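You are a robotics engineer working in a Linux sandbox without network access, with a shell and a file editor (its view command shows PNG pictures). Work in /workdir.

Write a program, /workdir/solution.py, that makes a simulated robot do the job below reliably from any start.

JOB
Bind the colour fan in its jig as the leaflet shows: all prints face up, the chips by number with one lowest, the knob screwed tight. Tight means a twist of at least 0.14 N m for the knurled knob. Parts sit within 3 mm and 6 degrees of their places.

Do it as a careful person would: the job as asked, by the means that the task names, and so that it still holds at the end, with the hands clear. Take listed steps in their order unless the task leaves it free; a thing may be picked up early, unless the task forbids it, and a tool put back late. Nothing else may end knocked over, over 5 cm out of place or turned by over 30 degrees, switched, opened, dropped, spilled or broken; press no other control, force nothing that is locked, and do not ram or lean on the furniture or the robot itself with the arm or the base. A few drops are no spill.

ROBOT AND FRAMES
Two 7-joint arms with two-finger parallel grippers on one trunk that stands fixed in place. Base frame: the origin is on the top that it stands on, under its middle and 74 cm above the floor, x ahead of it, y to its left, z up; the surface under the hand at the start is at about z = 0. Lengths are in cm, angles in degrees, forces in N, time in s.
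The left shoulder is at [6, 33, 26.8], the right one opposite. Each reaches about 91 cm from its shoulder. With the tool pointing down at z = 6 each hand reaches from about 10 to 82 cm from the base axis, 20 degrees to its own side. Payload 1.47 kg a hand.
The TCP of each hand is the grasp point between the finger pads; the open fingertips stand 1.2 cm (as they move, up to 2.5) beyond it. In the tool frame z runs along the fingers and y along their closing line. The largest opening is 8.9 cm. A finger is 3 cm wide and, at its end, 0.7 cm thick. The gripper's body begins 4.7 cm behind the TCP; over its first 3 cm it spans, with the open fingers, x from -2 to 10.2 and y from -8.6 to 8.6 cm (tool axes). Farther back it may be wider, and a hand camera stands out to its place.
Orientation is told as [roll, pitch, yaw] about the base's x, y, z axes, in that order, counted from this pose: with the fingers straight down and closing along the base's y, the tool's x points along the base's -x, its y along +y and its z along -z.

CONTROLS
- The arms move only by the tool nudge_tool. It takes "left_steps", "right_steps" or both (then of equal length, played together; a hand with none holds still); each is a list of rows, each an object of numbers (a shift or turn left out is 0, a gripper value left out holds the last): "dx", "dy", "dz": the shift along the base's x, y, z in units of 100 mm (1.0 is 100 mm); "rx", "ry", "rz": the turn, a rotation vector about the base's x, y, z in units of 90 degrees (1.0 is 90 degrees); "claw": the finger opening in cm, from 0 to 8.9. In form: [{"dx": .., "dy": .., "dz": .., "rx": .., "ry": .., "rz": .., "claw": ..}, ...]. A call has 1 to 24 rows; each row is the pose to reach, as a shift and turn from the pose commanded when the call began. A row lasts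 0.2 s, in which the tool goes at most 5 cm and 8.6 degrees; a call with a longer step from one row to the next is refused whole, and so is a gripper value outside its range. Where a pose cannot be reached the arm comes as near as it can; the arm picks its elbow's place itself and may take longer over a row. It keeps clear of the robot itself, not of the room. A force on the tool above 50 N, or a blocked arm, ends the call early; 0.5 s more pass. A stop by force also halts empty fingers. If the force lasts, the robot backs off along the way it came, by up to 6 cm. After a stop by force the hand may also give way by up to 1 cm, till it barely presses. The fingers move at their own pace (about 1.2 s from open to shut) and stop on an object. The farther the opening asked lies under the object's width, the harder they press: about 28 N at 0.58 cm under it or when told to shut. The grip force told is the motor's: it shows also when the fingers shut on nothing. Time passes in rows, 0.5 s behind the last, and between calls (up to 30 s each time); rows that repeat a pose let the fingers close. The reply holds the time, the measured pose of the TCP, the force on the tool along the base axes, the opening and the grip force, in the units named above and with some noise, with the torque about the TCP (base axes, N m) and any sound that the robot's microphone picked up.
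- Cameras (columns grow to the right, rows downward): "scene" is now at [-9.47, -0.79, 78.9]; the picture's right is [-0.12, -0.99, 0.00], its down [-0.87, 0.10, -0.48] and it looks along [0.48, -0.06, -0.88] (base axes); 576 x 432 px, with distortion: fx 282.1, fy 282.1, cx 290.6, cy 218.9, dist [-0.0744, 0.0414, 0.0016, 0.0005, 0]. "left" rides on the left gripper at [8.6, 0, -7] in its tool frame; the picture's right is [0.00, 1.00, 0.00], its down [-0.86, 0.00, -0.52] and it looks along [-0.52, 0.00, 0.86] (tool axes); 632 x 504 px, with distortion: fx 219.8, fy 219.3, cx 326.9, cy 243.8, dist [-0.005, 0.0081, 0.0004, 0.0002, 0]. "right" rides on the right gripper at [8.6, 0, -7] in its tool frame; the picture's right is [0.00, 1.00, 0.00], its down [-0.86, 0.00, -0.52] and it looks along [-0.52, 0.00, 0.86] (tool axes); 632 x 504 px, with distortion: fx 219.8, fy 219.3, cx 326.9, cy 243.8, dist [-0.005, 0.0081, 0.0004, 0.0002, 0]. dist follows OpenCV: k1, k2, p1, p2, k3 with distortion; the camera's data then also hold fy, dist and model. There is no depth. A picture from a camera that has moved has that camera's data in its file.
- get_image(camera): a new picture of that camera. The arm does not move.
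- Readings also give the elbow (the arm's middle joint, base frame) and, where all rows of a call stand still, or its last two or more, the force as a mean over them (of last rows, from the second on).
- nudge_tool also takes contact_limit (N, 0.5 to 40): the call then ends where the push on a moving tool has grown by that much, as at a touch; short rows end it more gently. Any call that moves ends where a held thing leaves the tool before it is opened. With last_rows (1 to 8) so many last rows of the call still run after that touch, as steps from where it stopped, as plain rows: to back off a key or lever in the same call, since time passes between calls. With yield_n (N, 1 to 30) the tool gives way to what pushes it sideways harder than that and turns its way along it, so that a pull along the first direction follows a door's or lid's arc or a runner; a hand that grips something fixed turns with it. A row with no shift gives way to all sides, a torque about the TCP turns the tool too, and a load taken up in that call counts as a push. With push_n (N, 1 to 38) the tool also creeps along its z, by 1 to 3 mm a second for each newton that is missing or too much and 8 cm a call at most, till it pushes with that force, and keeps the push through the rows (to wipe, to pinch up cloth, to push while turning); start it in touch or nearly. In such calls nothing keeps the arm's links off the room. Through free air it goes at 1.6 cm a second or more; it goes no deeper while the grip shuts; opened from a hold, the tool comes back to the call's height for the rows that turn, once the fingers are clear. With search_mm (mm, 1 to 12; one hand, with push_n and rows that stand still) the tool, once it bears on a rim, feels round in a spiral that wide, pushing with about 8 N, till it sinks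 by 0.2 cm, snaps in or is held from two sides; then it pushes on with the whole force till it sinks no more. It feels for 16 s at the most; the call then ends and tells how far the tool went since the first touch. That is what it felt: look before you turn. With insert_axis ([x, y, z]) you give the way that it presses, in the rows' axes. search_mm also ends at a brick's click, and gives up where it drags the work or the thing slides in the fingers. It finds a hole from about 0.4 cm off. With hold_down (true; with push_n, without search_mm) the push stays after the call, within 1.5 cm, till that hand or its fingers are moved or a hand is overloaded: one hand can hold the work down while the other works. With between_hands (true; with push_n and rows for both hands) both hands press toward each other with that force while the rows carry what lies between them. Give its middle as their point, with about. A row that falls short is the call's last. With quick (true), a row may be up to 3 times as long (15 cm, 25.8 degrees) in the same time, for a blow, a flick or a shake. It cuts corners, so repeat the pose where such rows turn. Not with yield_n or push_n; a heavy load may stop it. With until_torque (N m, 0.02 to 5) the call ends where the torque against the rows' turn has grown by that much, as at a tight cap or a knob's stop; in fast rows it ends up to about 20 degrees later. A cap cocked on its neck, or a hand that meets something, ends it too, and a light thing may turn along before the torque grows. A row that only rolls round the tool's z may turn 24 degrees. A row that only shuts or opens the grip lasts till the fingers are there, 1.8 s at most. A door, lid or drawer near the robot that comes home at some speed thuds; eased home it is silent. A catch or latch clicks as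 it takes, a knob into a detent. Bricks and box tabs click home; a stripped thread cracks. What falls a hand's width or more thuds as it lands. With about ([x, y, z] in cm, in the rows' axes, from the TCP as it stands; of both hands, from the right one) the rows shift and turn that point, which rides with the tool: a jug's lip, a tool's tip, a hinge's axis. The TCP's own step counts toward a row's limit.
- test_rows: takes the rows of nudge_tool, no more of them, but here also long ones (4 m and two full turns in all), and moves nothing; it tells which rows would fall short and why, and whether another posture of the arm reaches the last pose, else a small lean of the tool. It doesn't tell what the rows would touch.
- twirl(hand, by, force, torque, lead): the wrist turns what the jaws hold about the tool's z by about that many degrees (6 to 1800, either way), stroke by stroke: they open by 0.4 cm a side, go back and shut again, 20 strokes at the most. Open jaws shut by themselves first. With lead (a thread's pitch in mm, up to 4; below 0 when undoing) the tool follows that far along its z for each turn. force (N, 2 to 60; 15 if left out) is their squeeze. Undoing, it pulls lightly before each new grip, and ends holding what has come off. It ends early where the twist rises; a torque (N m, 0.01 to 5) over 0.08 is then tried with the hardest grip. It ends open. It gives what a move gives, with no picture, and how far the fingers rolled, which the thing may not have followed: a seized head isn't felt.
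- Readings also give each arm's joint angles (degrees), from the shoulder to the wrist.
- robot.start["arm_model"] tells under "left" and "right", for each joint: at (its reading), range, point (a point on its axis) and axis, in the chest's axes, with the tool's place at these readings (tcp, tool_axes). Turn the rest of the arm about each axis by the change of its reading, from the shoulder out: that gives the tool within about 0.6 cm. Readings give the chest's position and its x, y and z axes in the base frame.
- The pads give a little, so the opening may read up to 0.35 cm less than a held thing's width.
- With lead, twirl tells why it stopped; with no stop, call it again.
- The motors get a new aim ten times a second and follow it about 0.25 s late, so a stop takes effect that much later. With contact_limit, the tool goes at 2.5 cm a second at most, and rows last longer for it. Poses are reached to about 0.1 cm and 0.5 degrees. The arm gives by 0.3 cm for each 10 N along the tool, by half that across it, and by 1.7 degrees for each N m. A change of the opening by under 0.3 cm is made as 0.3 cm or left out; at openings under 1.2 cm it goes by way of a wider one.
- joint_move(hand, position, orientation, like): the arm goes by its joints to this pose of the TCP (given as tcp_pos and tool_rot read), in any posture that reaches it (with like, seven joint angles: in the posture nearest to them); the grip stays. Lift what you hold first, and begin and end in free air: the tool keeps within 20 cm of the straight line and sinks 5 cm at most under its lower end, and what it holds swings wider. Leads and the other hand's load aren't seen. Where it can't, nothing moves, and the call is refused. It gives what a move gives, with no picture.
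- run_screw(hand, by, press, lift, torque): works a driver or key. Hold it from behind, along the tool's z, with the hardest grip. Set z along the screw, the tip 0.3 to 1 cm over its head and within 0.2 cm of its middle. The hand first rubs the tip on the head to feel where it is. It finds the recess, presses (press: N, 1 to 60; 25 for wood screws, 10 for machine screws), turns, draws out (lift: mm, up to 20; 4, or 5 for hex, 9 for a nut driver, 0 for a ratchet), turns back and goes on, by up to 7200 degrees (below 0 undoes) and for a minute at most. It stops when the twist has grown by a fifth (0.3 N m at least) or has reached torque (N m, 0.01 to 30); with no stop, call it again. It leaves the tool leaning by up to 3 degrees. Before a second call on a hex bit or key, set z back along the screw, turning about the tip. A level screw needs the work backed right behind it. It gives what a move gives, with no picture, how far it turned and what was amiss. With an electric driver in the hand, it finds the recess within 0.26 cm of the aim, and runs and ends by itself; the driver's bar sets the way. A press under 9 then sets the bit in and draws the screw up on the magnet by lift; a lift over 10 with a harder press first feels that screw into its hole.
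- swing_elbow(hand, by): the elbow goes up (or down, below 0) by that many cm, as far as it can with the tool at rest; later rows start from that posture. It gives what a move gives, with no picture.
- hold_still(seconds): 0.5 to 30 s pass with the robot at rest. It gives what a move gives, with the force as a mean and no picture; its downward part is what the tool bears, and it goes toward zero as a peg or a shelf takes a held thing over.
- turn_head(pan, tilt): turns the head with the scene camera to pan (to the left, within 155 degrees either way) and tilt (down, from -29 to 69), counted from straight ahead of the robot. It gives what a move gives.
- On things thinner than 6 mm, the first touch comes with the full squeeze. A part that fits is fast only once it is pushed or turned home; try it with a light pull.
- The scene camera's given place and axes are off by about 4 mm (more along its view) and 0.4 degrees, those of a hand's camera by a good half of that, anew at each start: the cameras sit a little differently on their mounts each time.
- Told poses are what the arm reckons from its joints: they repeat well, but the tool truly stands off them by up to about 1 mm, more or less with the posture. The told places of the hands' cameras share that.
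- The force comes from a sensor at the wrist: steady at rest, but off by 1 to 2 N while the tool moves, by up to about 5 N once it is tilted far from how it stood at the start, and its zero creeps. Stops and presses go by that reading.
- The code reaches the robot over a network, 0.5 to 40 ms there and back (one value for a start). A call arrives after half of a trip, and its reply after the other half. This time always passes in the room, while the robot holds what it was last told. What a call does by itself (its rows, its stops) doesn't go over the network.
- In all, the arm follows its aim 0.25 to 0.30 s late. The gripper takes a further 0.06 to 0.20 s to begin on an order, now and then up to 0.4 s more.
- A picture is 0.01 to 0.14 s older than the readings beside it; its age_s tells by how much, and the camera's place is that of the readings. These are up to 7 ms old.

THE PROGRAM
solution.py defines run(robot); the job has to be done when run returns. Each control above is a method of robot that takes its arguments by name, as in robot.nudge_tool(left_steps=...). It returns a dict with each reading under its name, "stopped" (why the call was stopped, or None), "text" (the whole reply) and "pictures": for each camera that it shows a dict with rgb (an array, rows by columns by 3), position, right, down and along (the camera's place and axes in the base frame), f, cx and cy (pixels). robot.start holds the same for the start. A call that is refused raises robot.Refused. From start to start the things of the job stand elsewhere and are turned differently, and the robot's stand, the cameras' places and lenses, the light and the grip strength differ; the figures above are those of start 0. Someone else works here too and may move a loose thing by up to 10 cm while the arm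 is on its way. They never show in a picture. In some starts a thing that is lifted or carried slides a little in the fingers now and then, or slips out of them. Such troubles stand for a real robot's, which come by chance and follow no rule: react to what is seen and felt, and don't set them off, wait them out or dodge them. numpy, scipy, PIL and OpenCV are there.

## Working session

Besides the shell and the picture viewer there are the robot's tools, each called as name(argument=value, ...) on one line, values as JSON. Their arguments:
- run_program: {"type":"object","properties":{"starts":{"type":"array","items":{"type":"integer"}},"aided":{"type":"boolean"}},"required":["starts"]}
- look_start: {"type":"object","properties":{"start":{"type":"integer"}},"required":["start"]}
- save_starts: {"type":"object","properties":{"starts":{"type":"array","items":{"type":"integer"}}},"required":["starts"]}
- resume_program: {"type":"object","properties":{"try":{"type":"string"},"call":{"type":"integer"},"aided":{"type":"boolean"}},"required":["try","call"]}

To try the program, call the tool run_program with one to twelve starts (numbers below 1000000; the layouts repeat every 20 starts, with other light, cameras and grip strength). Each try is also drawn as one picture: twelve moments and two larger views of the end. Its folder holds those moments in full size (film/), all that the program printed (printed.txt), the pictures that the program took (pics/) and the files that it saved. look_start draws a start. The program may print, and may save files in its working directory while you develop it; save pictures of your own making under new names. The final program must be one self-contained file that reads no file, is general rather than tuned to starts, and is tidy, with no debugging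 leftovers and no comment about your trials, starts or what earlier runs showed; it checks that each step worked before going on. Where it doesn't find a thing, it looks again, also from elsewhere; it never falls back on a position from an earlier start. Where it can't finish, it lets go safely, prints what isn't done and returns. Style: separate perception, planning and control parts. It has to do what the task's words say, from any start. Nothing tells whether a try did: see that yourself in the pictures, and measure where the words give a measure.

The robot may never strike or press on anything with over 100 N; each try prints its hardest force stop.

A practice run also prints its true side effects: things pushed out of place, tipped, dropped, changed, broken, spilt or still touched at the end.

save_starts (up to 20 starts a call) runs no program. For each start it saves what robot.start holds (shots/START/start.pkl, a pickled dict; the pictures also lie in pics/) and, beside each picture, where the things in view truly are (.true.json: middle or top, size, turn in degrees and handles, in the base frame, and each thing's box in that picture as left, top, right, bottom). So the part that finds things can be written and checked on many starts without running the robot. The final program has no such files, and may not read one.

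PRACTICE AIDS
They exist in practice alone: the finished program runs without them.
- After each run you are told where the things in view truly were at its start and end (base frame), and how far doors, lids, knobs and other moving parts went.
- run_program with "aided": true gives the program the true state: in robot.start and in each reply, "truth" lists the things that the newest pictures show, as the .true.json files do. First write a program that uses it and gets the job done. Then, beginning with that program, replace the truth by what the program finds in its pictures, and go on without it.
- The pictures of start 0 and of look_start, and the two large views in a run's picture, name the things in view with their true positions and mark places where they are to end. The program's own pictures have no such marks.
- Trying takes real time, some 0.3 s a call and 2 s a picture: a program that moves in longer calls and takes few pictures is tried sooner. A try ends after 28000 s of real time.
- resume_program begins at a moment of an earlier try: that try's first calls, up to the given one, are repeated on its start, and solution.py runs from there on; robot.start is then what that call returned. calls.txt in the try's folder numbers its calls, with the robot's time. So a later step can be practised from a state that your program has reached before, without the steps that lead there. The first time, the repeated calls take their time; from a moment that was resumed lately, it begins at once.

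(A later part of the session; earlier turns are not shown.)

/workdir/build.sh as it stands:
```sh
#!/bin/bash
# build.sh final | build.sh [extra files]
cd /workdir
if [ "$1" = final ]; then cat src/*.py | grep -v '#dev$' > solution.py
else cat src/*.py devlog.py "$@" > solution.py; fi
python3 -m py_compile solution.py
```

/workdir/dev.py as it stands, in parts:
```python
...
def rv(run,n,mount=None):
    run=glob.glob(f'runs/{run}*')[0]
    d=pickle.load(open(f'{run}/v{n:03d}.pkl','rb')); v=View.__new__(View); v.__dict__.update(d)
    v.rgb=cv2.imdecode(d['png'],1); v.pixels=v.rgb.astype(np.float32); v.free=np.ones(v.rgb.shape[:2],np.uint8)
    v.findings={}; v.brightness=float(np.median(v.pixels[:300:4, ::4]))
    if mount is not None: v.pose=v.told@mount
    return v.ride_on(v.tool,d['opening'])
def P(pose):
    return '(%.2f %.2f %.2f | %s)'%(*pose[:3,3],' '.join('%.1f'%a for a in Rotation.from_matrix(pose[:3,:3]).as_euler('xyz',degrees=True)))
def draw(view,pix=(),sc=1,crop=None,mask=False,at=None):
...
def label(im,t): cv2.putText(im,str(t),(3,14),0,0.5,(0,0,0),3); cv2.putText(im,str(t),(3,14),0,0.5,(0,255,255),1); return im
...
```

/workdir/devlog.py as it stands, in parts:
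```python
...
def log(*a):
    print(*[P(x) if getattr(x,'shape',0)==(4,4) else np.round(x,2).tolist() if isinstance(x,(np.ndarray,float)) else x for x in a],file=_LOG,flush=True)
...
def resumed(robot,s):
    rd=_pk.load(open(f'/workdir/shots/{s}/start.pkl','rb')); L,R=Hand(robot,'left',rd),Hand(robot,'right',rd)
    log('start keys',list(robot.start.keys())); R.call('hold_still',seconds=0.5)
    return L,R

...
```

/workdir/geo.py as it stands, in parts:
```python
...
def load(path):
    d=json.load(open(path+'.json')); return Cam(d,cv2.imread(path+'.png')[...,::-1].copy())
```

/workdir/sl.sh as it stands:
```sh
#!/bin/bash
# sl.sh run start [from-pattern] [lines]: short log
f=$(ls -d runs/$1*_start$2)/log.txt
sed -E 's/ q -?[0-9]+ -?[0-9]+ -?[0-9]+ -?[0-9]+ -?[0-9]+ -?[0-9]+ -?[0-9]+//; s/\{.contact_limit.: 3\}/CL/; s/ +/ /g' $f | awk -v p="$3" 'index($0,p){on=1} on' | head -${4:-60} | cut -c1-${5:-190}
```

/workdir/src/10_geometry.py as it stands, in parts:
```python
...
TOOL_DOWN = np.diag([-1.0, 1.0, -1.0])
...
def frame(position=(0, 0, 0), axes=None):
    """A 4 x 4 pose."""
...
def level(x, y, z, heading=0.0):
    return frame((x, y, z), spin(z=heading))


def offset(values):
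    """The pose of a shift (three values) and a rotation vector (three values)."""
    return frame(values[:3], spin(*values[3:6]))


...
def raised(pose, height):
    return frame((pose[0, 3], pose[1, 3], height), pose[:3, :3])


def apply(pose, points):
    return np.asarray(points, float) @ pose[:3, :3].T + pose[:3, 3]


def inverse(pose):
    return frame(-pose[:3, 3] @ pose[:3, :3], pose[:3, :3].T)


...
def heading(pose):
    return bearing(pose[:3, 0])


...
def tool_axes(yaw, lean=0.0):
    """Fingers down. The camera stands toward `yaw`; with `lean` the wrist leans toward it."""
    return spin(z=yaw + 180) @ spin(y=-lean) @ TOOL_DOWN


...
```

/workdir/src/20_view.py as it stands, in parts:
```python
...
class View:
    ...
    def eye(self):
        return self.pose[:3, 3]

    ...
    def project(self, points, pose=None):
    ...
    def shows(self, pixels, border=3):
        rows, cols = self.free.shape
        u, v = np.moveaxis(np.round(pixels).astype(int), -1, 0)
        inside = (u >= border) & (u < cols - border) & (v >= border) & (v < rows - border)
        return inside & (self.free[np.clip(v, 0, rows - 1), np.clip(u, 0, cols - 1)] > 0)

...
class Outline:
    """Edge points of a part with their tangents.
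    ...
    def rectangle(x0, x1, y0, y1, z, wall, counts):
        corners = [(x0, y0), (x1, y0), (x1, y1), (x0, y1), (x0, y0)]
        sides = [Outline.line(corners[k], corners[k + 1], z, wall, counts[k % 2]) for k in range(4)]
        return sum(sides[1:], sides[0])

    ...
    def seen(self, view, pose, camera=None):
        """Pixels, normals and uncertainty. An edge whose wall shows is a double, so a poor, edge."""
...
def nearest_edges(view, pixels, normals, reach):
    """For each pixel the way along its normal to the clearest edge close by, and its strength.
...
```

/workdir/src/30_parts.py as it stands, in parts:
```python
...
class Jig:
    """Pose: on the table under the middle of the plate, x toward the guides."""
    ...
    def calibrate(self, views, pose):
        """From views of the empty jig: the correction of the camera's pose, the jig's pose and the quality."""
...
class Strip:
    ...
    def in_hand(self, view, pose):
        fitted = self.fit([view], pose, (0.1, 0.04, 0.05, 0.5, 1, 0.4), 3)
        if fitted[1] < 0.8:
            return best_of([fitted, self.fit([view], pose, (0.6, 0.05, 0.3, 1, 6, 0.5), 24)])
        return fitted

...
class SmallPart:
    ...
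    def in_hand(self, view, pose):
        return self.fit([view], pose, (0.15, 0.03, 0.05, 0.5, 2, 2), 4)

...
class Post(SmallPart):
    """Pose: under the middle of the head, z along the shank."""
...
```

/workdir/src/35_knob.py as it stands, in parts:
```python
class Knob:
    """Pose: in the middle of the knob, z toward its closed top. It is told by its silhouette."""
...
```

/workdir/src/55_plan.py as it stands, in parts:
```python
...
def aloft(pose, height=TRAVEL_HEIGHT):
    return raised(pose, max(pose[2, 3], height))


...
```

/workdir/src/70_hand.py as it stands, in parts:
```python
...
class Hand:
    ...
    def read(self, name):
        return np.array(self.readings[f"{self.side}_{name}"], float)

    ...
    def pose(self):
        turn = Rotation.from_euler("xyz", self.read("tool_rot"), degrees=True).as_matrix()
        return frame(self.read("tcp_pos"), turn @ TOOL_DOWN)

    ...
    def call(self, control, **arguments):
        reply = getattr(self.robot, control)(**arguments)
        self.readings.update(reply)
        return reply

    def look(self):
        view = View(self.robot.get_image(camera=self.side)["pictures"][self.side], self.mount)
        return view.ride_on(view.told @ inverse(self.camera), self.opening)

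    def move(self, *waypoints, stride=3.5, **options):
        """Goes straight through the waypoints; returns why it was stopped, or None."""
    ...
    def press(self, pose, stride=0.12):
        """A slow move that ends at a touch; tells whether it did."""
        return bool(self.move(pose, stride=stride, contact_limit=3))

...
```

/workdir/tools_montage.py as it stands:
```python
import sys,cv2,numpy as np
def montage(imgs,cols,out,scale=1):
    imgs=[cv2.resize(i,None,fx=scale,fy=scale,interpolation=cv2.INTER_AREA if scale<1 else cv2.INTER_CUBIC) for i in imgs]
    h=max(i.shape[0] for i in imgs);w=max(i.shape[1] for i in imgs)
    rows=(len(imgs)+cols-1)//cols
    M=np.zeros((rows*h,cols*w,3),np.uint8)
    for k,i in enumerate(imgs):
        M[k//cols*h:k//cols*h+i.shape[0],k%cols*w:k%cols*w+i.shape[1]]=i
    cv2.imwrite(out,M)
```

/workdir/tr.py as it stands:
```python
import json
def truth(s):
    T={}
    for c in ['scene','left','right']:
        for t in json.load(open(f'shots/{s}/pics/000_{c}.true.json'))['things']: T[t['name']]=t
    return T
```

```bash
cd /workdir; grep -n "look right v09[5-9]\|look right v10[0-3]\|CALIB" runs/016_start6/log.txt | cut -c1-150; cat > t23.py <<'E'
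from dev import *
K=Knob()
ims=[]
for n in range(96,104):
    v=rv('016_start6',n); 
    at=v.project([46.06,-32.78,1.26])
    b=[x for x in v.brass]
    ims.append(label(draw(v,b if b else [at[None]],3,(60,60),mask=True,at=at),n))
montage(ims,4,'v/a.png',1.0)
E
python3 t23.py
```

```text
21:CALIB right (-0.03 0.02 0.05 | 0.3 0.2 -0.6) (25.95 -1.04 0.00 | 0.0 0.0 0.4) 0.95
42:CALIB left (0.03 -0.08 -0.53 | -0.1 -0.1 0.1) (25.88 -0.94 0.00 | 0.0 0.0 -0.1) 0.96
530:  #394 look right v095 
534:  #397 look right v096 
538:  #401 look right v097 
542:  #405 look right v098 
548:  #408 look right v099 
551:  #410 look right v100 
555:  #413 look right v101 
559:  #417 look right v102 
563:  #421 look right v103 
```

View /workdir/v/a.png

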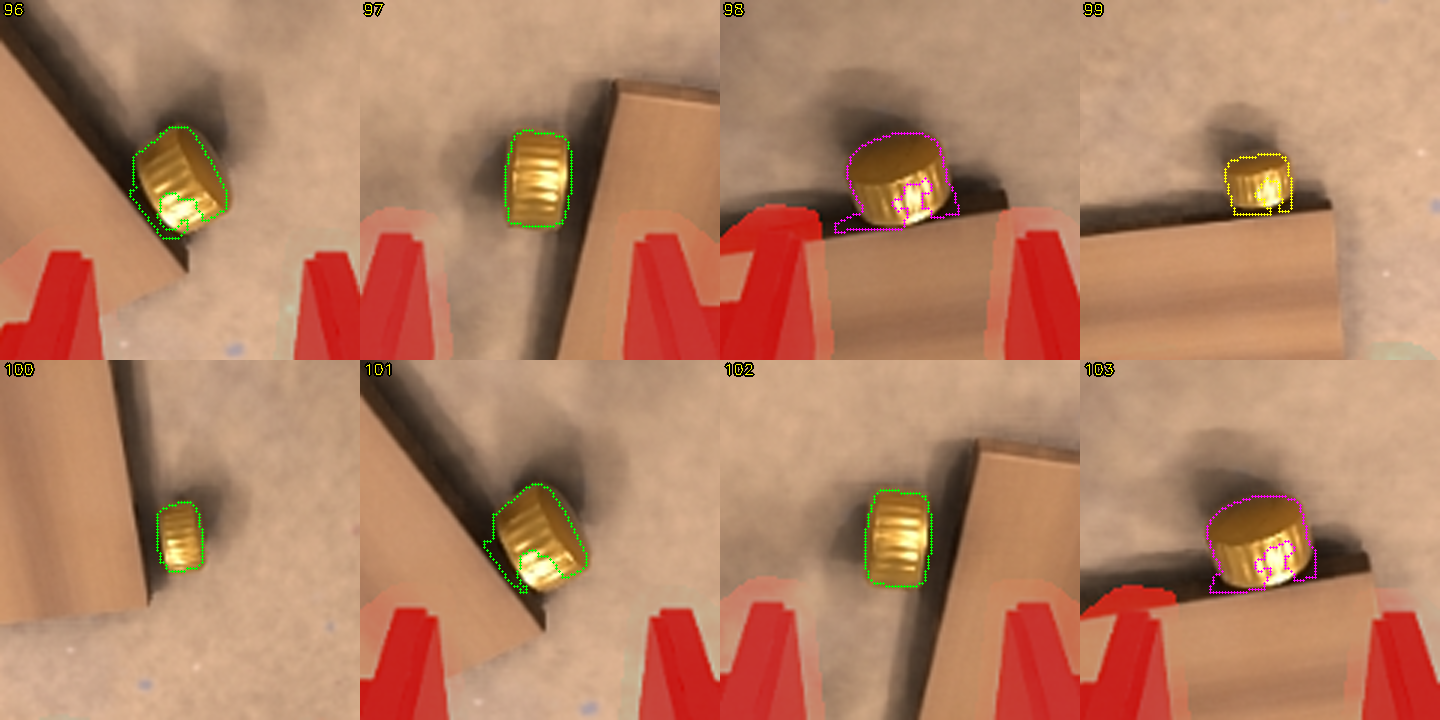

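```bash
cd /workdir; cat t14.py; ls runs/005_start3; ls -d runs/005*; cat > t24.py <<'E'
from dev import *
v=rv('016_start6',103); at=v.project([46.06,-32.78,1.26]).round().astype(int)
for dy in range(-22,24,2):
    print(dy,' | '.join('%3d %3d %3d'%tuple(v.rgb[at[1]+dy,at[0]+dx]) for dx in (-20,-16,-12,-6,0,6,12,16,20)))
print(v.brightness)
E
python3 t24.py
```

```text
from dev import *
import re
ims=[];K=Knob()
for s in [1,3,6,7,9,10,12,17,16]:
    V=[exv(f'005_start{s}',f'k{i}') for i in range(6)]
    t0=time.time(); f=K.find(V[0],0.7); t1=time.time()
    p,q=max(f,key=lambda a:a[1])
    W=[V[1],V[3],V[4],V[5]]
    p2,q2=K.orient(W,p); t2=time.time()
    o=K.fit(W,p2@frame(axes=spin(x=180)),np.array([.7,.7,.7,40,40]))
    az=lambda p:np.degrees(np.arctan2(p[1,2],p[0,2]))
    print(s,[(a[:3,3],round(tilt(a)),round(b,2)) for a,b in f],'|',p2[:3,3],'tilt %.0f az %.0f q %.2f hol %.2f | other q %.2f hol %.2f | t %.1f %.1f'%(tilt(p2),az(p2),q2,K.hollowness(W,p2),o[1],K.hollowness(W,o[0]),t1-t0,t2-t1))
    for v in V:
        ims.append(draw(v,[v.project(apply(p2,K.hull[:28])),v.project(apply(p2,K.hull[56:84]))],3,(42,32))[::-1,::-1].copy())
montage(ims,6,'v/a.png',1.0)
calls.txt
ex_k0.pkl
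ex_k1.pkl
ex_k2.pkl
ex_k3.pkl
ex_k4.pkl
ex_k5.pkl
film
film.png
pics
printed.txt
solution.py
runs/005_start1
runs/005_start10
runs/005_start12
runs/005_start16
runs/005_start17
runs/005_start3
runs/005_start6
runs/005_start7
runs/005_start9
-22 118  93  74 | 106  83  66 | 106  85  67 | 100  81  68 | 125  99  80 | 150 119  95 | 178 142 114 | 193 156 126 | 199 160 129
-20 112  89  70 | 102  80  64 |  97  76  61 |  89  71  57 |  91  71  56 | 130 102  82 | 169 134 109 | 184 148 120 | 193 155 126
-18 109  86  68 |  98  78  61 |  85  67  53 |  77  61  47 |  81  63  48 | 117  91  73 | 162 129 105 | 178 142 115 | 182 146 116
-16 107  85  66 |  92  73  56 |  78  61  48 |  72  54  39 |  82  58  36 | 103  72  44 | 156 123  99 | 176 140 115 | 190 154 124
-14 105  83  66 |  88  69  53 |  74  56  41 |  86  61  36 |  96  64  31 | 106  68  28 | 150 111  77 | 170 136 110 | 191 155 125
-12 100  78  61 |  81  63  48 |  86  61  38 |  93  62  27 | 104  66  26 | 117  74  26 | 136  87  38 | 171 136 110 | 186 150 121
-10 105  83  66 |  86  64  44 |  95  62  29 | 104  67  25 | 114  72  24 | 127  80  26 | 141  88  31 | 161 127 102 | 176 140 113
-8 118  94  75 | 100  69  38 | 102  66  25 | 112  70  23 | 123  77  24 | 136  86  27 | 146  92  30 | 158 124  98 | 176 140 114
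-6 130 104  82 | 109  70  28 | 115  73  25 | 121  76  24 | 127  79  22 | 141  89  28 | 161 105  38 | 162 126  96 | 159 128 105
-4 143 114  90 | 115  73  24 | 123  79  26 | 127  82  26 | 136  88  29 | 136  84  15 | 183 124  49 | 141 104  72 | 120  96  77
-2 152 121  96 | 122  77  26 | 127  82  27 | 132  85  28 | 137  88  26 | 255 249 156 | 230 168  86 | 149 109  72 |  99  79  65
0 151 120  96 | 121  79  28 | 126  81  24 | 133  86  26 | 192 138  58 | 217 168  69 | 248 186 102 | 150 110  70 |  58  43  34
2 145 117  96 | 126  85  38 | 166 119  57 | 172 121  50 | 188 132  44 | 255 255 173 | 214 154  74 | 145 104  63 |  44  32  24
4 104  82  66 | 129  90  51 | 155 106  42 | 187 135  61 | 192 140  50 | 255 255 197 | 184 127  50 | 136  98  56 |  38  27  20
6  74  57  44 | 117  85  57 | 148  99  39 | 194 141  66 | 245 205 111 | 255 255 212 | 179 123  45 | 101  67  33 |  42  28  18
8  62  49  38 |  78  55  36 | 148 100  46 | 212 158  80 | 255 254 172 | 255 251 176 | 200 142  61 |  44  20   0 |  46  30  18
10  47  36  27 |  42  28  16 | 150 105  57 | 184 129  54 | 255 253 162 | 255 254 180 | 180 137  71 |  42  25  12 |  45  29  17
12  42  31  23 |  35  23  13 | 152 114  75 | 170 117  48 | 243 196 100 | 255 255 228 |  38  14   0 |  41  21   7 |  57  33  16
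14  39  25  13 |  35  22  13 |  65  40  16 | 176 130  67 | 215 167  87 | 165 147 117 |  86  56  35 | 143 106  80 | 170 127  97
16  46  29  17 |  41  25  14 |  38  22   9 |  59  27   0 |  88  48   9 | 153 113  83 | 165 120  91 | 172 123  91 | 180 128  94
18  59  36  18 |  64  38  19 |  91  61  40 | 162 121  92 | 176 128  95 | 171 122  88 | 174 125  92 | 181 130  95 | 190 138 102
20 159 118  87 | 181 136 104 | 183 135 101 | 185 132  96 | 181 129  93 | 182 130  94 | 184 132  95 | 186 134  98 | 194 141 102
22 188 138 100 | 189 137 101 | 190 138 101 | 190 137  98 | 189 135  96 | 190 137  98 | 192 139 101 | 191 138  99 | 194 141 101
153.0
```

```bash
cd /workdir; ls -d runs/01[456]*; grep -H CALIB runs/01[456]*/log.txt | cut -c1-140; cat > t25.py <<'E'
from dev import *
J=Jig()
V=[rv('016_start1',n) for n in range(2,7)]; m,jp,q=J.calibrate(V,level(25.9,4,0))
ims=[]
for n in (3,6):
    v=rv('016_start1',n,m); px=J.empty.seen(v,jp)[0]
    pk=(Outline.rectangle(-5.13,-3.37,-.88,.88,2,0,(6,6))+Outline.rectangle(-5.55,-2.95,-1.3,1.3,2,0,(6,6))).seen(v,jp)[0]
    ims.append(draw(v,[px,pk],3.5,(110,135),at=v.project(apply(jp,(0,0,1))))[::-1,::-1].copy())
montage(ims,2,'v/a.png',1.0)
E
python3 t25.py
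```

```text
runs/014_start0
runs/015_start0
runs/015_start3
runs/016_start1
runs/016_start2
runs/016_start6
runs/016_start7
runs/015_start0/log.txt:CALIB right (-0.11 0.17 -0.20 | -0.1 -0.0 -0.2) (30.93 -6.03 0.00 | 0.0 0.0 0.1) 0.97
runs/015_start0/log.txt:CALIB left (0.15 0.24 -0.29 | -0.2 -0.1 0.0) (31.08 -6.08 0.00 | 0.0 0.0 -0.3) 0.94
runs/015_start3/log.txt:CALIB right (-0.13 0.21 -0.06 | 0.0 -0.1 0.2) (30.92 4.04 0.00 | 0.0 0.0 -0.0) 0.95
runs/015_start3/log.txt:CALIB left (0.13 0.10 -0.17 | 0.1 0.1 -0.3) (30.88 4.03 0.00 | 0.0 0.0 0.1) 0.93
runs/016_start1/log.txt:CALIB right (-0.24 -0.15 -0.36 | -0.2 0.1 -0.2) (25.85 4.00 0.00 | 0.0 0.0 -0.0) 0.89
runs/016_start1/log.txt:CALIB left (0.13 0.08 0.05 | -0.1 -0.2 0.8) (25.95 3.95 0.00 | 0.0 0.0 -0.7) 0.9
runs/016_start2/log.txt:CALIB right (-0.13 -0.22 -0.25 | -0.2 0.2 0.1) (25.87 -5.97 0.00 | 0.0 0.0 -0.1) 0.95
runs/016_start2/log.txt:CALIB left (-0.31 -0.19 0.57 | -0.2 0.2 0.7) (25.83 -6.07 0.00 | 0.0 0.0 -0.6) 0.93
runs/016_start6/log.txt:CALIB right (-0.03 0.02 0.05 | 0.3 0.2 -0.6) (25.95 -1.04 0.00 | 0.0 0.0 0.4) 0.95
runs/016_start6/log.txt:CALIB left (0.03 -0.08 -0.53 | -0.1 -0.1 0.1) (25.88 -0.94 0.00 | 0.0 0.0 -0.1) 0.96
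runs/016_start7/log.txt:CALIB right (-0.31 -0.42 -0.60 | -0.0 0.4 -0.2) (30.91 4.04 0.00 | 0.0 0.0 -0.0) 0.96
runs/016_start7/log.txt:CALIB left (-0.19 0.06 -0.45 | -0.1 0.8 -0.2) (30.91 3.98 0.00 | 0.0 0.0 0.3) 0.96
```

View /workdir/v/a.png

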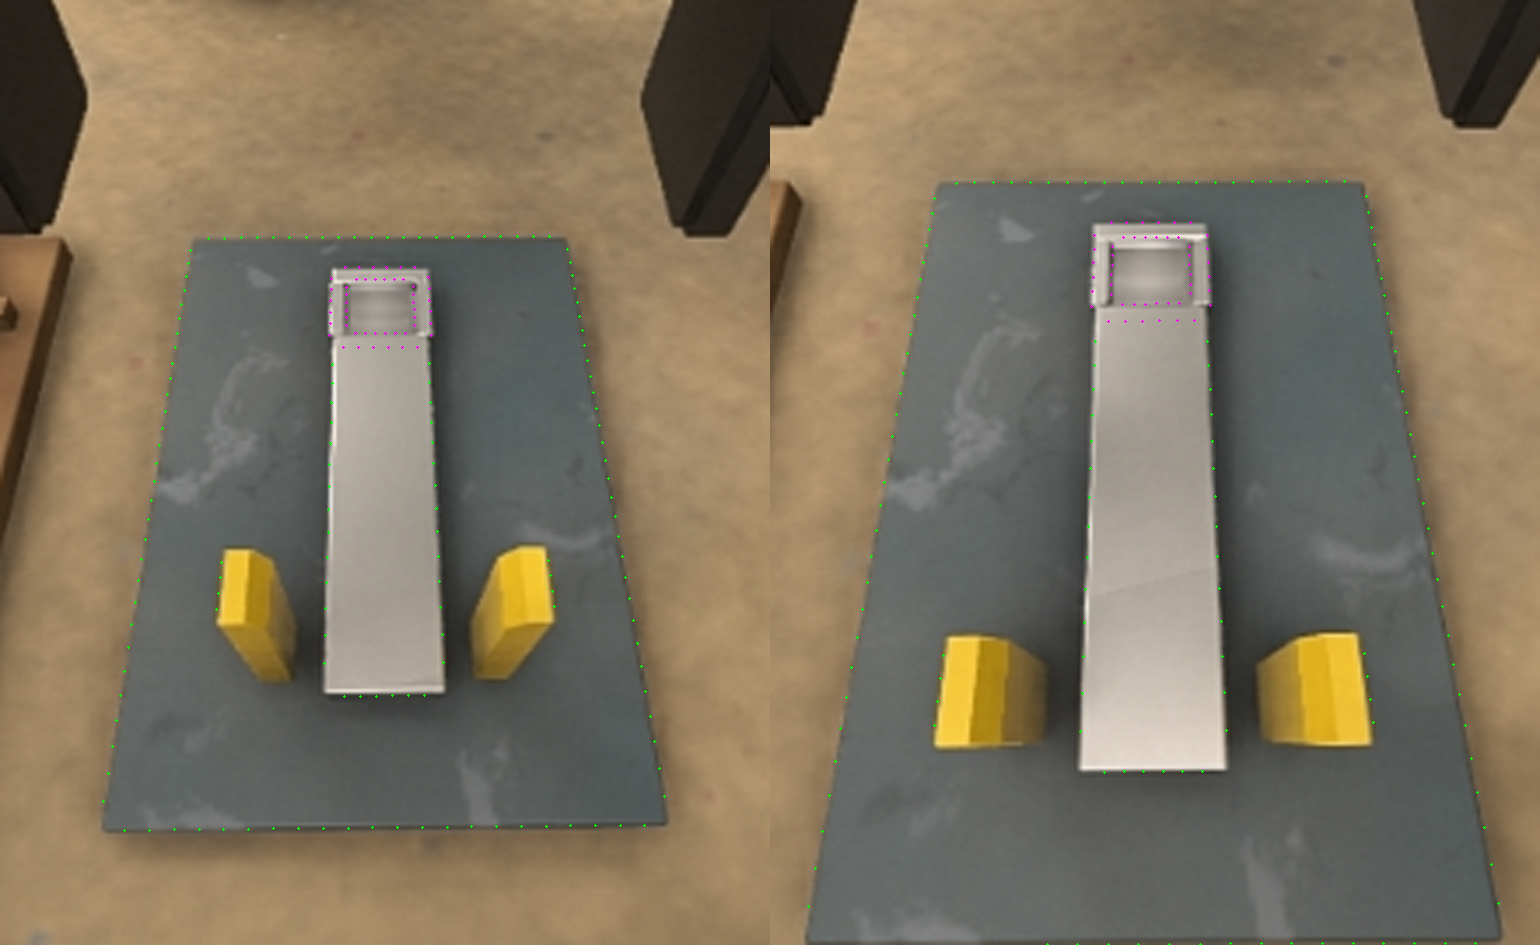

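```bash
cd /workdir; cat > t26.py <<'E'
from dev import *
J=Jig()
runs={'015_start0':(30.9,-6),'015_start3':(30.9,4),'016_start1':(25.9,4),'016_start2':(25.9,-6),'016_start6':(25.9,-1),'016_start7':(30.9,4)}
names='a b bedw bedx pw px gy gx0 gx1 gz'.split()
g0=np.array([7.5,5.5,1.2,5.22,1.3,-5.55,2.65,3.6,4.85,6.0])
def model(g):
    a,b,bw,bx,pw,px,gy,g0_,g1,gz=g
    L=Outline.line
    return (Outline.rectangle(-a,a,-b,b,1,1.0,(30,22))+L((-3,-bw),(5.2,-bw),2,1,14)+L((5.2,bw),(-3,bw),2,1,14)+L((bx,-1.1),(bx,1.1),2,1,6)
      +L((-5.2,-pw),(-3.3,-pw),2,1,6)+L((-3.3,pw),(-5.2,pw),2,1,6)+L((px,1.2),(px,-1.2),2,1,6)
      +L((3.6,-gy),(4.85,-gy),gz,5,4)+L((4.85,gy),(3.6,gy),gz,5,4)
      +L((g0_,-2),(g0_,-2.65),gz,5,3)+L((g0_,2.65),(g0_,2),gz,5,3)+L((g1,-2.65),(g1,-2),gz,5,3)+L((g1,2),(g1,2.65),gz,5,3))
sets=[]
for run,j in runs.items():
    for side,ns in (('right',range(2,7)),('left',range(8,13))):
        V=[rv(run,n) for n in ns]; m,jp,q=J.calibrate(V,level(*j,0)); 
        x=np.r_[m[:3,3],Rotation.from_matrix(m[:3,:3]).as_rotvec(degrees=True),jp[0,3]-j[0],jp[1,3]-j[1],heading(jp)]
        sets.append([run,side,V,level(*j,0),x])
def pred(g,x,jp,v): return model(g).seen(v,jp@level(x[6],x[7],0,x[8]),v.told@offset(x[:6]))
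g=g0.copy(); N=len(g)+9*len(sets)
prior=np.r_[np.full(len(g),0.3),np.tile([.22,.22,.35,.22,.22,.22,.4,.4,1.0],len(sets))]
prior[9]=0.05
for it in range(5):
    A=[];B=[];W=[];ID=[]
    for k,(run,side,V,jp,x) in enumerate(sets):
        for iv,v in enumerate(V):
            px,nn,sg=pred(g,x,jp,v); keep=v.shows(px)
            miss,st=nearest_edges(v,px[keep],nn[keep],2.5)
            a=np.zeros((keep.sum(),N))
            for i in range(len(g)): a[:,i]=np.sum((pred(g+1e-3*np.eye(len(g))[i],x,jp,v)[0]-px)*nn,-1)[keep]/1e-3
            for i in range(9): a[:,len(g)+9*k+i]=np.sum((pred(g,x+1e-3*np.eye(9)[i],jp,v)[0]-px)*nn,-1)[keep]/1e-3
            A.append(a);B.append(miss);W.append(st**2/(st**2+16)/sg[keep]**2); ID.append(np.c_[np.full(keep.sum(),k),np.full(keep.sum(),iv),np.flatnonzero(keep),sg[keep]])
    A=np.vstack(A);B=np.concatenate(B);W=np.concatenate(W);ID=np.vstack(ID)
    cur=np.r_[g-g0,np.concatenate([s[4] for s in sets])]; step=np.zeros(N)
    for tol in (2,1,.7,.7):
        w=W/(1+((B-A@step)/tol)**2)**2
        H=(A.T*w)@A+np.diag(prior**-2.)
        step=np.linalg.solve(H,(A.T*w)@B-cur/prior**2)
    g+=step[:len(g)]
    for k,s in enumerate(sets): s[4]=s[4]+step[len(g)+9*k:][:9]
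print(dict(zip(names,g.round(3))))
sd=np.sqrt(np.diag(np.linalg.inv(H))); print(sd[:len(g)+9])
for s in sets: print(s[0],s[1],s[4])
print('mean',np.mean([s[4] for s in sets],0),'sd',np.std([s[4] for s in sets],0))
R=B-A@step
groups=dict(zip('p-y p+x p+y p-x b-y b+y bend k-y k+y kfar g-y g+y g0a g0b g1a g1b'.split(),np.split(np.arange(len(model(g).points)),np.cumsum([30,22,30,22,14,14,6,6,6,6,4,4,3,3,3]))))
for n,ix in groups.items():
    print('%5s'%n,' '.join('%5.2f/%4.2f(%.1f)'%(np.median(r),np.median(abs(r-np.median(r))),ID[m,3].mean()) if len(r) else ' '*15 for iv in range(5) for m in [(ID[:,1]==iv)&np.isin(ID[:,2],ix)] for r in [R[m]]))
E
python3 t26.py
```

```text
{'a': np.float64(7.508), 'b': np.float64(5.503), 'bedw': np.float64(1.214), 'bedx': np.float64(5.215), 'pw': np.float64(1.325), 'px': np.float64(-5.524), 'gy': np.float64(2.617), 'gx0': np.float64(3.612), 'gx1': np.float64(4.825), 'gz': np.float64(6.049)}
[0.   0.   0.   0.   0.   0.   0.   0.   0.   0.01 0.01 0.01 0.01 0.02 0.03 0.08 0.   0.   0.08]
015_start0 right [-0.12  0.14 -0.22 -0.15 -0.   -0.18  0.03 -0.03  0.07]
015_start0 left [ 0.16  0.26 -0.3  -0.14 -0.16 -0.03  0.18 -0.08 -0.25]
015_start3 right [-0.12  0.18 -0.06 -0.09 -0.12  0.2   0.    0.04 -0.06]
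015_start3 left [ 0.12  0.13 -0.14  0.17  0.11 -0.2  -0.03  0.03  0.06]
016_start1 right [-0.25 -0.13 -0.38 -0.16  0.08 -0.15 -0.04  0.01 -0.02]
016_start1 left [ 0.12  0.11  0.04 -0.06 -0.18  0.68  0.05 -0.05 -0.53]
016_start2 right [-0.11 -0.22 -0.28 -0.24  0.16  0.06 -0.02  0.03 -0.1 ]
016_start2 left [-0.29 -0.19  0.55 -0.23  0.15  0.48 -0.07 -0.06 -0.37]
016_start6 right [-0.04  0.05  0.05  0.4   0.19 -0.52  0.05 -0.05  0.26]
016_start6 left [ 0.03 -0.03 -0.52  0.   -0.05  0.02 -0.03  0.06  0.  ]
016_start7 right [-0.3  -0.44 -0.62 -0.02  0.43 -0.14  0.02  0.02 -0.  ]
016_start7 left [-0.17  0.07 -0.47 -0.06  0.77 -0.22  0.01 -0.03  0.31]
mean [-0.08 -0.01 -0.2  -0.05  0.12 -0.    0.01 -0.01 -0.05] sd [0.16 0.19 0.3  0.17 0.26 0.31 0.06 0.04 0.23]
  p-y -0.05/0.16(0.4) -0.03/0.14(0.4) -0.09/0.17(0.4)  0.25/0.49(0.8) -0.00/0.14(0.4)
  p+x -0.05/0.29(0.4)  0.04/0.47(0.4)  0.11/0.27(0.4) -0.02/0.16(0.4) -0.05/0.24(0.4)
  p+y  0.14/0.32(0.4)  0.04/0.32(0.4) -1.57/0.36(0.8) -0.02/0.14(0.4)  0.09/0.25(0.4)
  p-x  0.00/0.13(0.4) -0.09/0.13(0.4)  0.13/0.14(0.4)  0.06/0.14(0.4) -0.10/0.14(0.4)
  b-y  0.19/0.15(0.4)  0.09/0.13(0.4)  0.01/0.15(0.4) -0.87/0.16(1.3)  0.01/0.13(0.4)
  b+y -0.02/0.13(0.4) -0.06/0.11(0.4) -1.10/0.14(1.3) -0.01/0.08(0.4) -0.14/0.19(0.4)
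 bend -0.46/0.14(0.7) -0.75/0.15(1.0) -0.02/0.33(0.4) -0.03/0.38(0.4)  0.04/0.39(0.4)
  k-y  0.08/0.17(0.4)  0.03/0.12(0.4)  0.06/0.12(0.4) -0.98/0.15(1.3) -0.04/0.13(0.4)
  k+y  0.01/0.09(0.4) -0.08/0.10(0.4) -1.15/0.10(1.3)  0.06/0.07(0.4) -0.07/0.11(0.4)
 kfar -0.34/0.21(0.4) -0.09/0.20(0.4)  0.10/0.10(0.4)  0.03/0.13(0.4) -0.01/0.06(0.4)
  g-y -0.06/0.17(0.4) -0.10/0.12(0.4)  0.03/0.13(0.4) -0.12/0.18(1.3) -0.04/0.11(0.4)
  g+y  0.19/0.14(0.4)  0.04/0.14(0.4)  0.02/0.07(1.3) -0.05/0.15(0.4)  0.09/0.31(0.4)
  g0a  0.11/0.19(0.4) -0.06/0.26(0.4) -0.01/0.34(1.3) -0.16/0.32(1.3) -0.08/0.09(0.4)
  g0b  0.20/0.18(0.4)  0.03/0.30(0.4)  0.07/0.46(1.3)  0.04/0.25(1.3)  0.04/0.09(0.4)
  g1a -0.10/0.12(1.3) -0.00/0.39(1.3) -0.10/0.17(0.4) -0.13/0.21(0.4)  0.07/0.17(0.4)
  g1b -0.00/0.11(1.3)  0.13/0.35(1.3) -0.18/0.28(0.4) -0.12/0.09(0.4)  0.00/0.11(0.4)
```

```bash
cd /workdir; cat tr.py; python3 - <<'E'
import json,glob
f=sorted(glob.glob('/workdir/shots/1/pics/*right*.true.json'))[0]
d=json.load(open(f)); 
for t in (d if isinstance(d,list) else d.get('things',d))[:16]: print(t)
E
grep -E "^(confirm|gauge|check|insert|=====)" runs/016_start1/log.txt | head -40 | cut -c1-150
```

```text
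import json
def truth(s):
    T={}
    for c in ['scene','left','right']:
        for t in json.load(open(f'shots/{s}/pics/000_{c}.true.json'))['things']: T[t['name']]=t
    return T
{'name': 'binding post', 'centre': [36.2, -28.5, 3.9], 'size': [1.6, 1.6, 5.5], 'yaw': -90.0, 'tilt': 0, 'foot_top_z': [1.2, 6.7], 'box': [64, 89, 127, 109]}
{'name': 'back cover', 'centre': [38.2, 40.8, 2.2], 'size': [3.6, 11.0, 0.3], 'yaw': -92.0, 'tilt': 0, 'foot_top_z': [2.0, 2.3]}
{'name': 'red chip', 'centre': [24.4, -15.4, 2.1], 'size': [3.6, 11.0, 0.2], 'yaw': -90.0, 'tilt': 0, 'foot_top_z': [2.0, 2.3], 'box': [183, -20, 231, 24]}
{'name': 'orange chip', 'centre': [23.4, 28.2, 2.1], 'size': [3.6, 11.0, 0.2], 'yaw': -92.0, 'tilt': 0, 'foot_top_z': [2.0, 2.3], 'box': [672, -21, 679, -7]}
{'name': 'yellow chip', 'centre': [38.6, -15.3, 2.1], 'size': [3.6, 11.0, 0.2], 'yaw': -90.0, 'tilt': 0, 'foot_top_z': [2.0, 2.3], 'box': [206, 64, 256, 173]}
{'name': 'green chip', 'centre': [37.4, 21.0, 2.1], 'size': [3.6, 11.0, 0.2], 'yaw': -92.0, 'tilt': 0, 'foot_top_z': [2.0, 2.3], 'box': [510, 45, 598, 164]}
{'name': 'teal chip', 'centre': [24.0, 41.4, 2.1], 'size': [3.6, 11.0, 0.2], 'yaw': -92.0, 'tilt': 0, 'foot_top_z': [2.0, 2.3]}
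{'name': 'blue chip', 'centre': [24.5, -28.6, 2.1], 'size': [3.6, 11.0, 0.2], 'yaw': -90.0, 'tilt': 0, 'foot_top_z': [2.0, 2.3], 'box': [23, -31, 91, 20]}
{'name': 'purple chip', 'centre': [37.9, 34.2, 2.1], 'size': [3.6, 11.0, 0.2], 'yaw': -92.0, 'tilt': 0, 'foot_top_z': [2.0, 2.3], 'box': [615, 97, 667, 167]}
{'name': 'pink chip', 'centre': [24.4, -8.8, 2.1], 'size': [3.6, 11.0, 0.2], 'yaw': -90.0, 'tilt': 0, 'foot_top_z': [2.0, 2.3], 'box': [257, -18, 299, 23]}
{'name': 'brown chip', 'centre': [23.2, 21.6, 2.1], 'size': [3.6, 11.0, 0.2], 'yaw': -92.0, 'tilt': 0, 'foot_top_z': [2.0, 2.3], 'box': [590, -34, 652, -2]}
{'name': 'grey chip', 'centre': [38.6, -8.7, 2.1], 'size': [3.6, 11.0, 0.2], 'yaw': -90.0, 'tilt': 0, 'foot_top_z': [2.0, 2.3], 'box': [268, 65, 307, 172]}
{'name': 'silver chip', 'centre': [23.7, 34.8, 2.1], 'size': [3.6, 11.0, 0.2], 'yaw': -92.0, 'tilt': 0, 'foot_top_z': [2.0, 2.3]}
{'name': 'white chip', 'centre': [37.6, 27.6, 2.1], 'size': [3.6, 11.0, 0.2], 'yaw': -92.0, 'tilt': 0, 'foot_top_z': [2.0, 2.3], 'box': [562, 43, 671, 165]}
{'name': 'title cover', 'centre': [24.5, -22.0, 2.2], 'size': [3.6, 11.0, 0.3], 'yaw': -90.0, 'tilt': 0, 'foot_top_z': [2.0, 2.3], 'box': [105, -24, 162, 22]}
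{'name': 'nylon washer', 'centre': [35.7, -22.1, 2.1], 'size': [2.2, 2.2, 0.4], 'yaw': -90.0, 'tilt': 0, 'foot_top_z': [1.9, 2.3], 'box': [153, 81, 178, 107]}
========= post
confirm post (36.13 -28.52 1.20 | 0.0 0.0 0.2) -> (36.22 -28.55 1.20 | 0.0 0.0 0.6) 0.73
confirm post (36.22 -28.55 1.20 | 0.0 0.0 0.6) -> (36.22 -28.54 1.20 | 0.0 0.0 1.1) 0.8
gauge (0.15 -0.04 -0.02 | 0.1 0.6 -1.1) 0.86
insert (0, 0) underside 1.99 short 0.49
gauge (-0.01 -0.02 -0.01 | 0.0 0.1 -0.4) 0.87
insert (0, 0) underside 1.98 short 0.48
gauge (0.02 0.00 -0.02 | 0.0 0.2 0.1) 0.87
insert (0.12, 0) underside 1.75 short 0.25
gauge (-0.06 0.01 -0.02 | 0.1 3.1 0.6) 0.82
insert (-0.12, 0) underside 2.01 short 0.5
gauge (-0.23 -0.01 0.03 | 0.1 -2.4 0.0) 0.92
insert (0, 0.12) underside 2.0 short 0.5
gauge (-0.05 0.00 -0.00 | 0.1 0.1 0.1) 0.92
insert (0, -0.12) underside 1.97 short 0.47
confirm post (35.84 -28.58 0.00 | 0.0 0.0 -5.0) -> (36.40 -28.58 1.20 | 0.0 0.0 -2.2) 0.72
confirm post (36.40 -28.58 1.20 | 0.0 0.0 -2.2) -> (36.35 -28.63 1.20 | 0.0 0.0 -2.5) 0.82
gauge (0.16 -0.03 -0.01 | 0.1 0.6 -1.1) 0.85
insert (0, 0) underside 1.96 short 0.46
gauge (0.01 0.00 -0.00 | 0.0 0.1 0.2) 0.85
insert (0, 0) underside 1.97 short 0.47
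gauge (0.01 -0.02 0.00 | 0.0 -0.0 -0.5) 0.85
insert (0.12, 0) underside 1.98 short 0.48
gauge (-0.01 -0.01 -0.01 | 0.0 0.1 -0.1) 0.85
insert (-0.12, 0) underside 1.97 short 0.47
gauge (-0.00 0.03 -0.01 | -0.0 0.1 1.1) 0.85
insert (0, 0.12) underside 1.97 short 0.47
gauge (-0.01 -0.01 -0.00 | 0.0 0.0 -0.2) 0.85
insert (0, -0.12) underside 1.96 short 0.46
confirm post (35.75 -28.65 0.00 | 0.0 0.0 -2.3) -> (36.35 -28.65 1.20 | 0.0 0.0 -1.7) 0.73
confirm post (36.35 -28.65 1.20 | 0.0 0.0 -1.7) -> (36.31 -28.69 1.20 | 0.0 0.0 -2.2) 0.88
gauge (0.12 -0.02 -0.01 | 0.0 0.4 -0.7) 0.85
insert (0, 0) underside 2.0 short 0.5
gauge (-0.01 -0.02 -0.00 | 0.0 0.1 -0.6) 0.85
insert (0, 0) underside 1.99 short 0.49
gauge (0.01 0.00 -0.01 | 0.0 0.1 0.2) 0.85
insert (0.12, 0) underside 1.98 short 0.48
gauge (-0.02 0.02 -0.01 | -0.0 0.1 0.6) 0.85
insert (-0.12, 0) underside 1.96 short 0.46
gauge (0.03 -0.02 -0.01 | 0.0 0.2 -0.5) 0.85
```

```bash
cd /workdir; ./sl.sh 016 1 "========= post" 48 170 | tail -36
```

```text
 #50 r nudge t 60.0 36.11 -28.54 12.26 | 0.0 0.0 105.1 F 0.0 0.3 0.0 Tz 0.0 gap 8.88 0.0 
 #51 look right v016 
 #52 r nudge t 61.0 36.15 -28.58 13.98 | 0.0 0.0 105.1 F 0.0 0.2 -0.4 Tz 0.0 gap 8.88 0.0 
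 #53 r joint t 63.1 36.15 -28.57 13.95 | 0.0 0.0 175.1 F -0.3 0.4 -0.2 Tz 0.01 gap 8.88 0.0 
 #54 r nudge t 64.0 36.14 -28.46 12.25 | 0.0 0.0 175.0 F -0.1 0.3 0.0 Tz 0.02 gap 8.88 0.1 
 #55 look right v017 
confirm post (36.13 -28.52 1.20 | 0.0 0.0 0.2) -> (36.22 -28.55 1.20 | 0.0 0.0 0.6) 0.73
 #56 r nudge t 66.8 36.14 -28.47 12.25 | 0.0 0.1 175.0 F -0.3 0.2 0.1 Tz 0.02 gap 3.0 0.2 
 #57 r nudge t 67.7 36.1 -28.51 14.02 | 0.0 0.1 175.0 F 0.0 0.0 -0.3 Tz 0.0 gap 3.0 0.1 
 #58 r joint t 68.6 36.22 -28.55 13.99 | 0.0 0.1 -179.4 F 0.0 0.2 -0.1 Tz 0.0 gap 3.0 0.0 
 #59 r nudge t 69.5 36.13 -28.56 10.71 | 0.0 0.0 -179.5 F 0.0 0.0 0.1 Tz 0.0 gap 3.0 0.0 
 #60 look right v018 
confirm post (36.22 -28.55 1.20 | 0.0 0.0 0.6) -> (36.22 -28.54 1.20 | 0.0 0.0 1.1) 0.8
 #61 r nudge t 70.5 36.34 -28.55 7.79 | 0.0 0.0 -179.0 F -0.2 0.1 0.1 Tz 0.02 gap 3.0 0.0 
 #62 r nudge CL t 72.6 36.22 -28.55 6.2 | 0.0 0.0 -178.5 F -0.1 -0.1 0.3 Tz 0.02 gap 3.0 0.0 
 #63 r nudge t 74.1 36.22 -28.55 6.19 | 0.0 0.1 -178.5 F -0.1 -0.1 0.2 Tz 0.01 gap 0.79 27.9 
 #64 r nudge t 78.0 21.51 4.05 7.65 | -0.1 0.0 -179.9 F -0.3 0.1 -0.2 Tz -0.01 gap 0.79 27.9 
 #65 look right v019 
gauge (0.15 -0.04 -0.02 | 0.1 0.6 -1.1) 0.86
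 #66 r nudge t 79.0 21.45 4.1 7.3 | 0.3 0.7 -178.6 F -0.2 0.0 -0.2 Tz 0.01 gap 0.79 28.5 
 #67 r nudge t 79.9 21.41 3.98 7.27 | 0.4 0.6 -178.6 F 0.0 -0.2 -0.3 Tz 0.01 gap 0.79 27.5 
 #68 r nudge t 80.8 21.47 4.05 7.36 | -0.4 0.5 -178.6 F 0.1 -0.1 -0.3 Tz 0.01 gap 0.79 28.6 
 #69 r nudge CL t 82.4 21.46 4.04 7.0 | -0.3 0.5 -178.6 F 0.1 -0.1 0.4 Tz 0.01 gap 0.79 27.4 STOP stopped in row 5 (right hand): TOUCH 
insert (0, 0) underside 1.99 short 0.49
 #70 r nudge t 83.3 21.4 4.08 7.63 | 0.2 0.7 -178.7 F 0.1 0.2 -0.4 Tz 0.01 gap 0.79 28.5 
 #71 look right v020 
gauge (-0.01 -0.02 -0.01 | 0.0 0.1 -0.4) 0.87
 #72 r nudge t 84.2 21.36 4.05 7.3 | 0.3 0.7 -178.1 F 0.0 0.2 -0.5 Tz 0.0 gap 0.79 27.6 
 #73 r nudge t 85.2 21.38 4.07 7.3 | -0.2 1.0 -178.2 F 0.1 0.3 -0.3 Tz 0.0 gap 0.79 28.3 
 #74 r nudge t 86.1 21.39 4.08 7.29 | 0.3 0.7 -178.2 F -0.1 0.2 -0.3 Tz 0.0 gap 0.79 28.0 
 #75 r nudge CL t 87.7 21.48 4.1 6.99 | 0.2 0.7 -178.2 F 0.0 -0.2 0.2 Tz 0.0 gap 0.79 28.0 STOP stopped in row 5 (right hand): TOUCH 
insert (0, 0) underside 1.98 short 0.48
 #76 r nudge t 88.6 21.36 4.05 7.64 | 0.2 0.7 -178.1 F 0.2 0.1 -0.6 Tz 0.0 gap 0.79 27.9 
 #77 look right v021 
gauge (0.02 0.00 -0.02 | 0.0 0.2 0.1) 0.87
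 #78 r nudge t 89.6 21.5 4.04 7.27 | -0.1 1.0 -178.6 F 0.0 -0.2 -0.2 Tz 0.0 gap 0.79 27.2 
```

```bash
cd /workdir; cat > t27.py <<'E'
from dev import *
J=Jig(); Po=Post()
V=[rv('016_start1',n) for n in range(2,7)]; m,jp,q=J.calibrate(V,level(25.9,4,0))
ims=[]
v=rv('016_start1',18,m); p=level(36.22,-28.54,1.2,1.1)
ims.append(draw(v,[Po.outline.seen(v,p)[0]],6,(45,60),at=v.project(apply(p,(0,0,2))))[::-1,::-1].copy())
for n in (19,21):
    v=rv('016_start1',n,m)
    held=inverse(frame((36.22,-28.55,6.19),Rotation.from_euler('xyz',(0,0.1,-178.5),degrees=True).as_matrix()@TOOL_DOWN))@level(36.22,-28.54,1.2,1.1); held[1,3]=0
    p=v.tool@held; p2,q=Po.in_hand(v,p); print(P(p),P(p2),q)
    pk=(Outline.rectangle(-5.13,-3.37,-.88,.88,2,0,(6,6))+Outline.rectangle(-5.53,-2.95,-1.32,1.32,2,0,(6,6))).seen(v,jp)[0]
    ims.append(draw(v,[Po.outline.seen(v,p2)[0],pk,J.empty.seen(v,jp)[0]],6,(45,60),at=v.project(apply(p,(0,0,1.5))))[::-1,::-1].copy())
montage(ims,3,'v/a.png',1.0)
E
python3 t27.py
```

```text
(21.48 4.00 2.64 | 0.1 0.1 -0.3) (21.63 4.00 2.62 | 0.1 0.7 -0.4) 0.8666666666666667
(21.43 3.97 2.65 | -0.2 -0.6 1.5) (21.58 3.98 2.63 | -0.3 -0.0 2.0) 0.8
```

View /workdir/v/a.png

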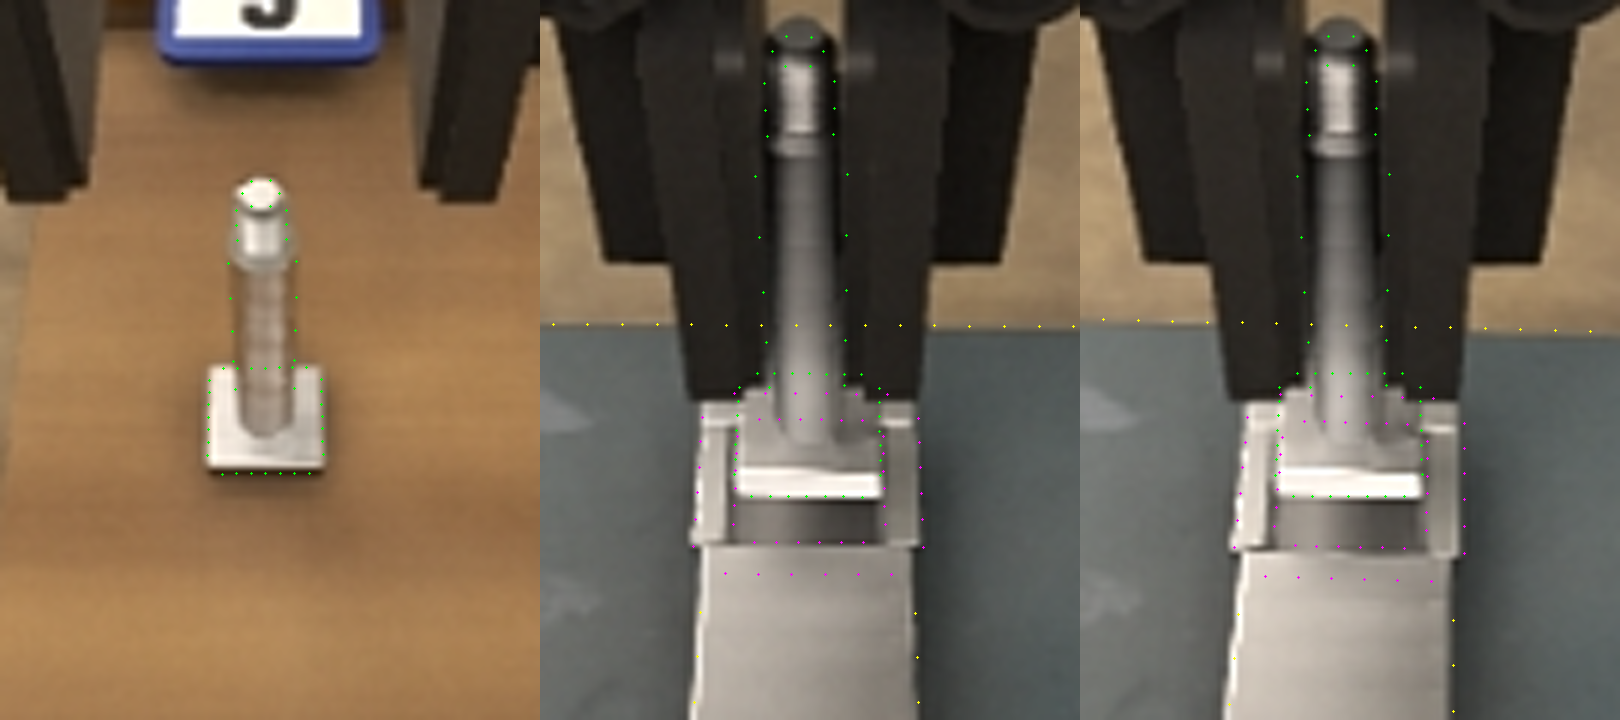

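```bash
cd /workdir; sed -n 62,67p runs/016_start1/calls.txt | cut -c1-150; cat > expG.py <<'E'
def run(robot):
    L,R=resumed(robot,1)
    def rows(ds,**k):
        return R.call('nudge_tool',right_steps=[dict(dx=d[0]/10,dy=d[1]/10,dz=d[2]/10) for d in ds],**k)
    cmd=np.zeros(3); p0=R.pose[:3,3].copy()
    def rep(tag): log('   ',tag,'cmd',cmd,'err',R.pose[:3,3]-p0-cmd,'rot',R.read('tool_rot'))
    rng=np.random.default_rng(1)
    rows([(0,0,1)]*2); cmd+=(0,0,1); rep('up')
    for i in range(3): rows([(0,0,0)]*3); rep('still')
    for mode in ('fast','slow','cl'):
        for i in range(8):
            d=np.r_[rng.normal(size=2)*0.08,(-0.3,0.3)[i%2]]
            if mode=='fast': rows([d,d])
            elif mode=='slow': rows([d*k/6 for k in (1,2,3,4,5,6,6)])
            else: rows([d*k/3 for k in (1,2,3,3)],contact_limit=3)
            cmd+=d; rep(mode)
    for off in ((0,0),(0.3,0),(-0.3,0),(0,0.3),(0.2,-0.25),(-0.3,0.3),(0.15,0.0)):
        goal=frame((21.65+off[0],4.0+off[1],7.4),tool_axes(0))
        R.move(aloft(R.pose,7.6),goal); R.press(raised(goal,6.4))
        if R.pose[2,3]>6.7:
            r=rows([(0,0,0)]*2,push_n=8,search_mm=5)
        log('   RESULT',off,R.pose); R.look()
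    R.move(aloft(R.pose,7.6)); R.look()
E
./build.sh expG.py
```

```text
62 72.6 s nudge_tool
63 74.1 s nudge_tool
64 78.0 s nudge_tool
65 78.0 s get_image
66 79.0 s nudge_tool
67 79.9 s nudge_tool
```

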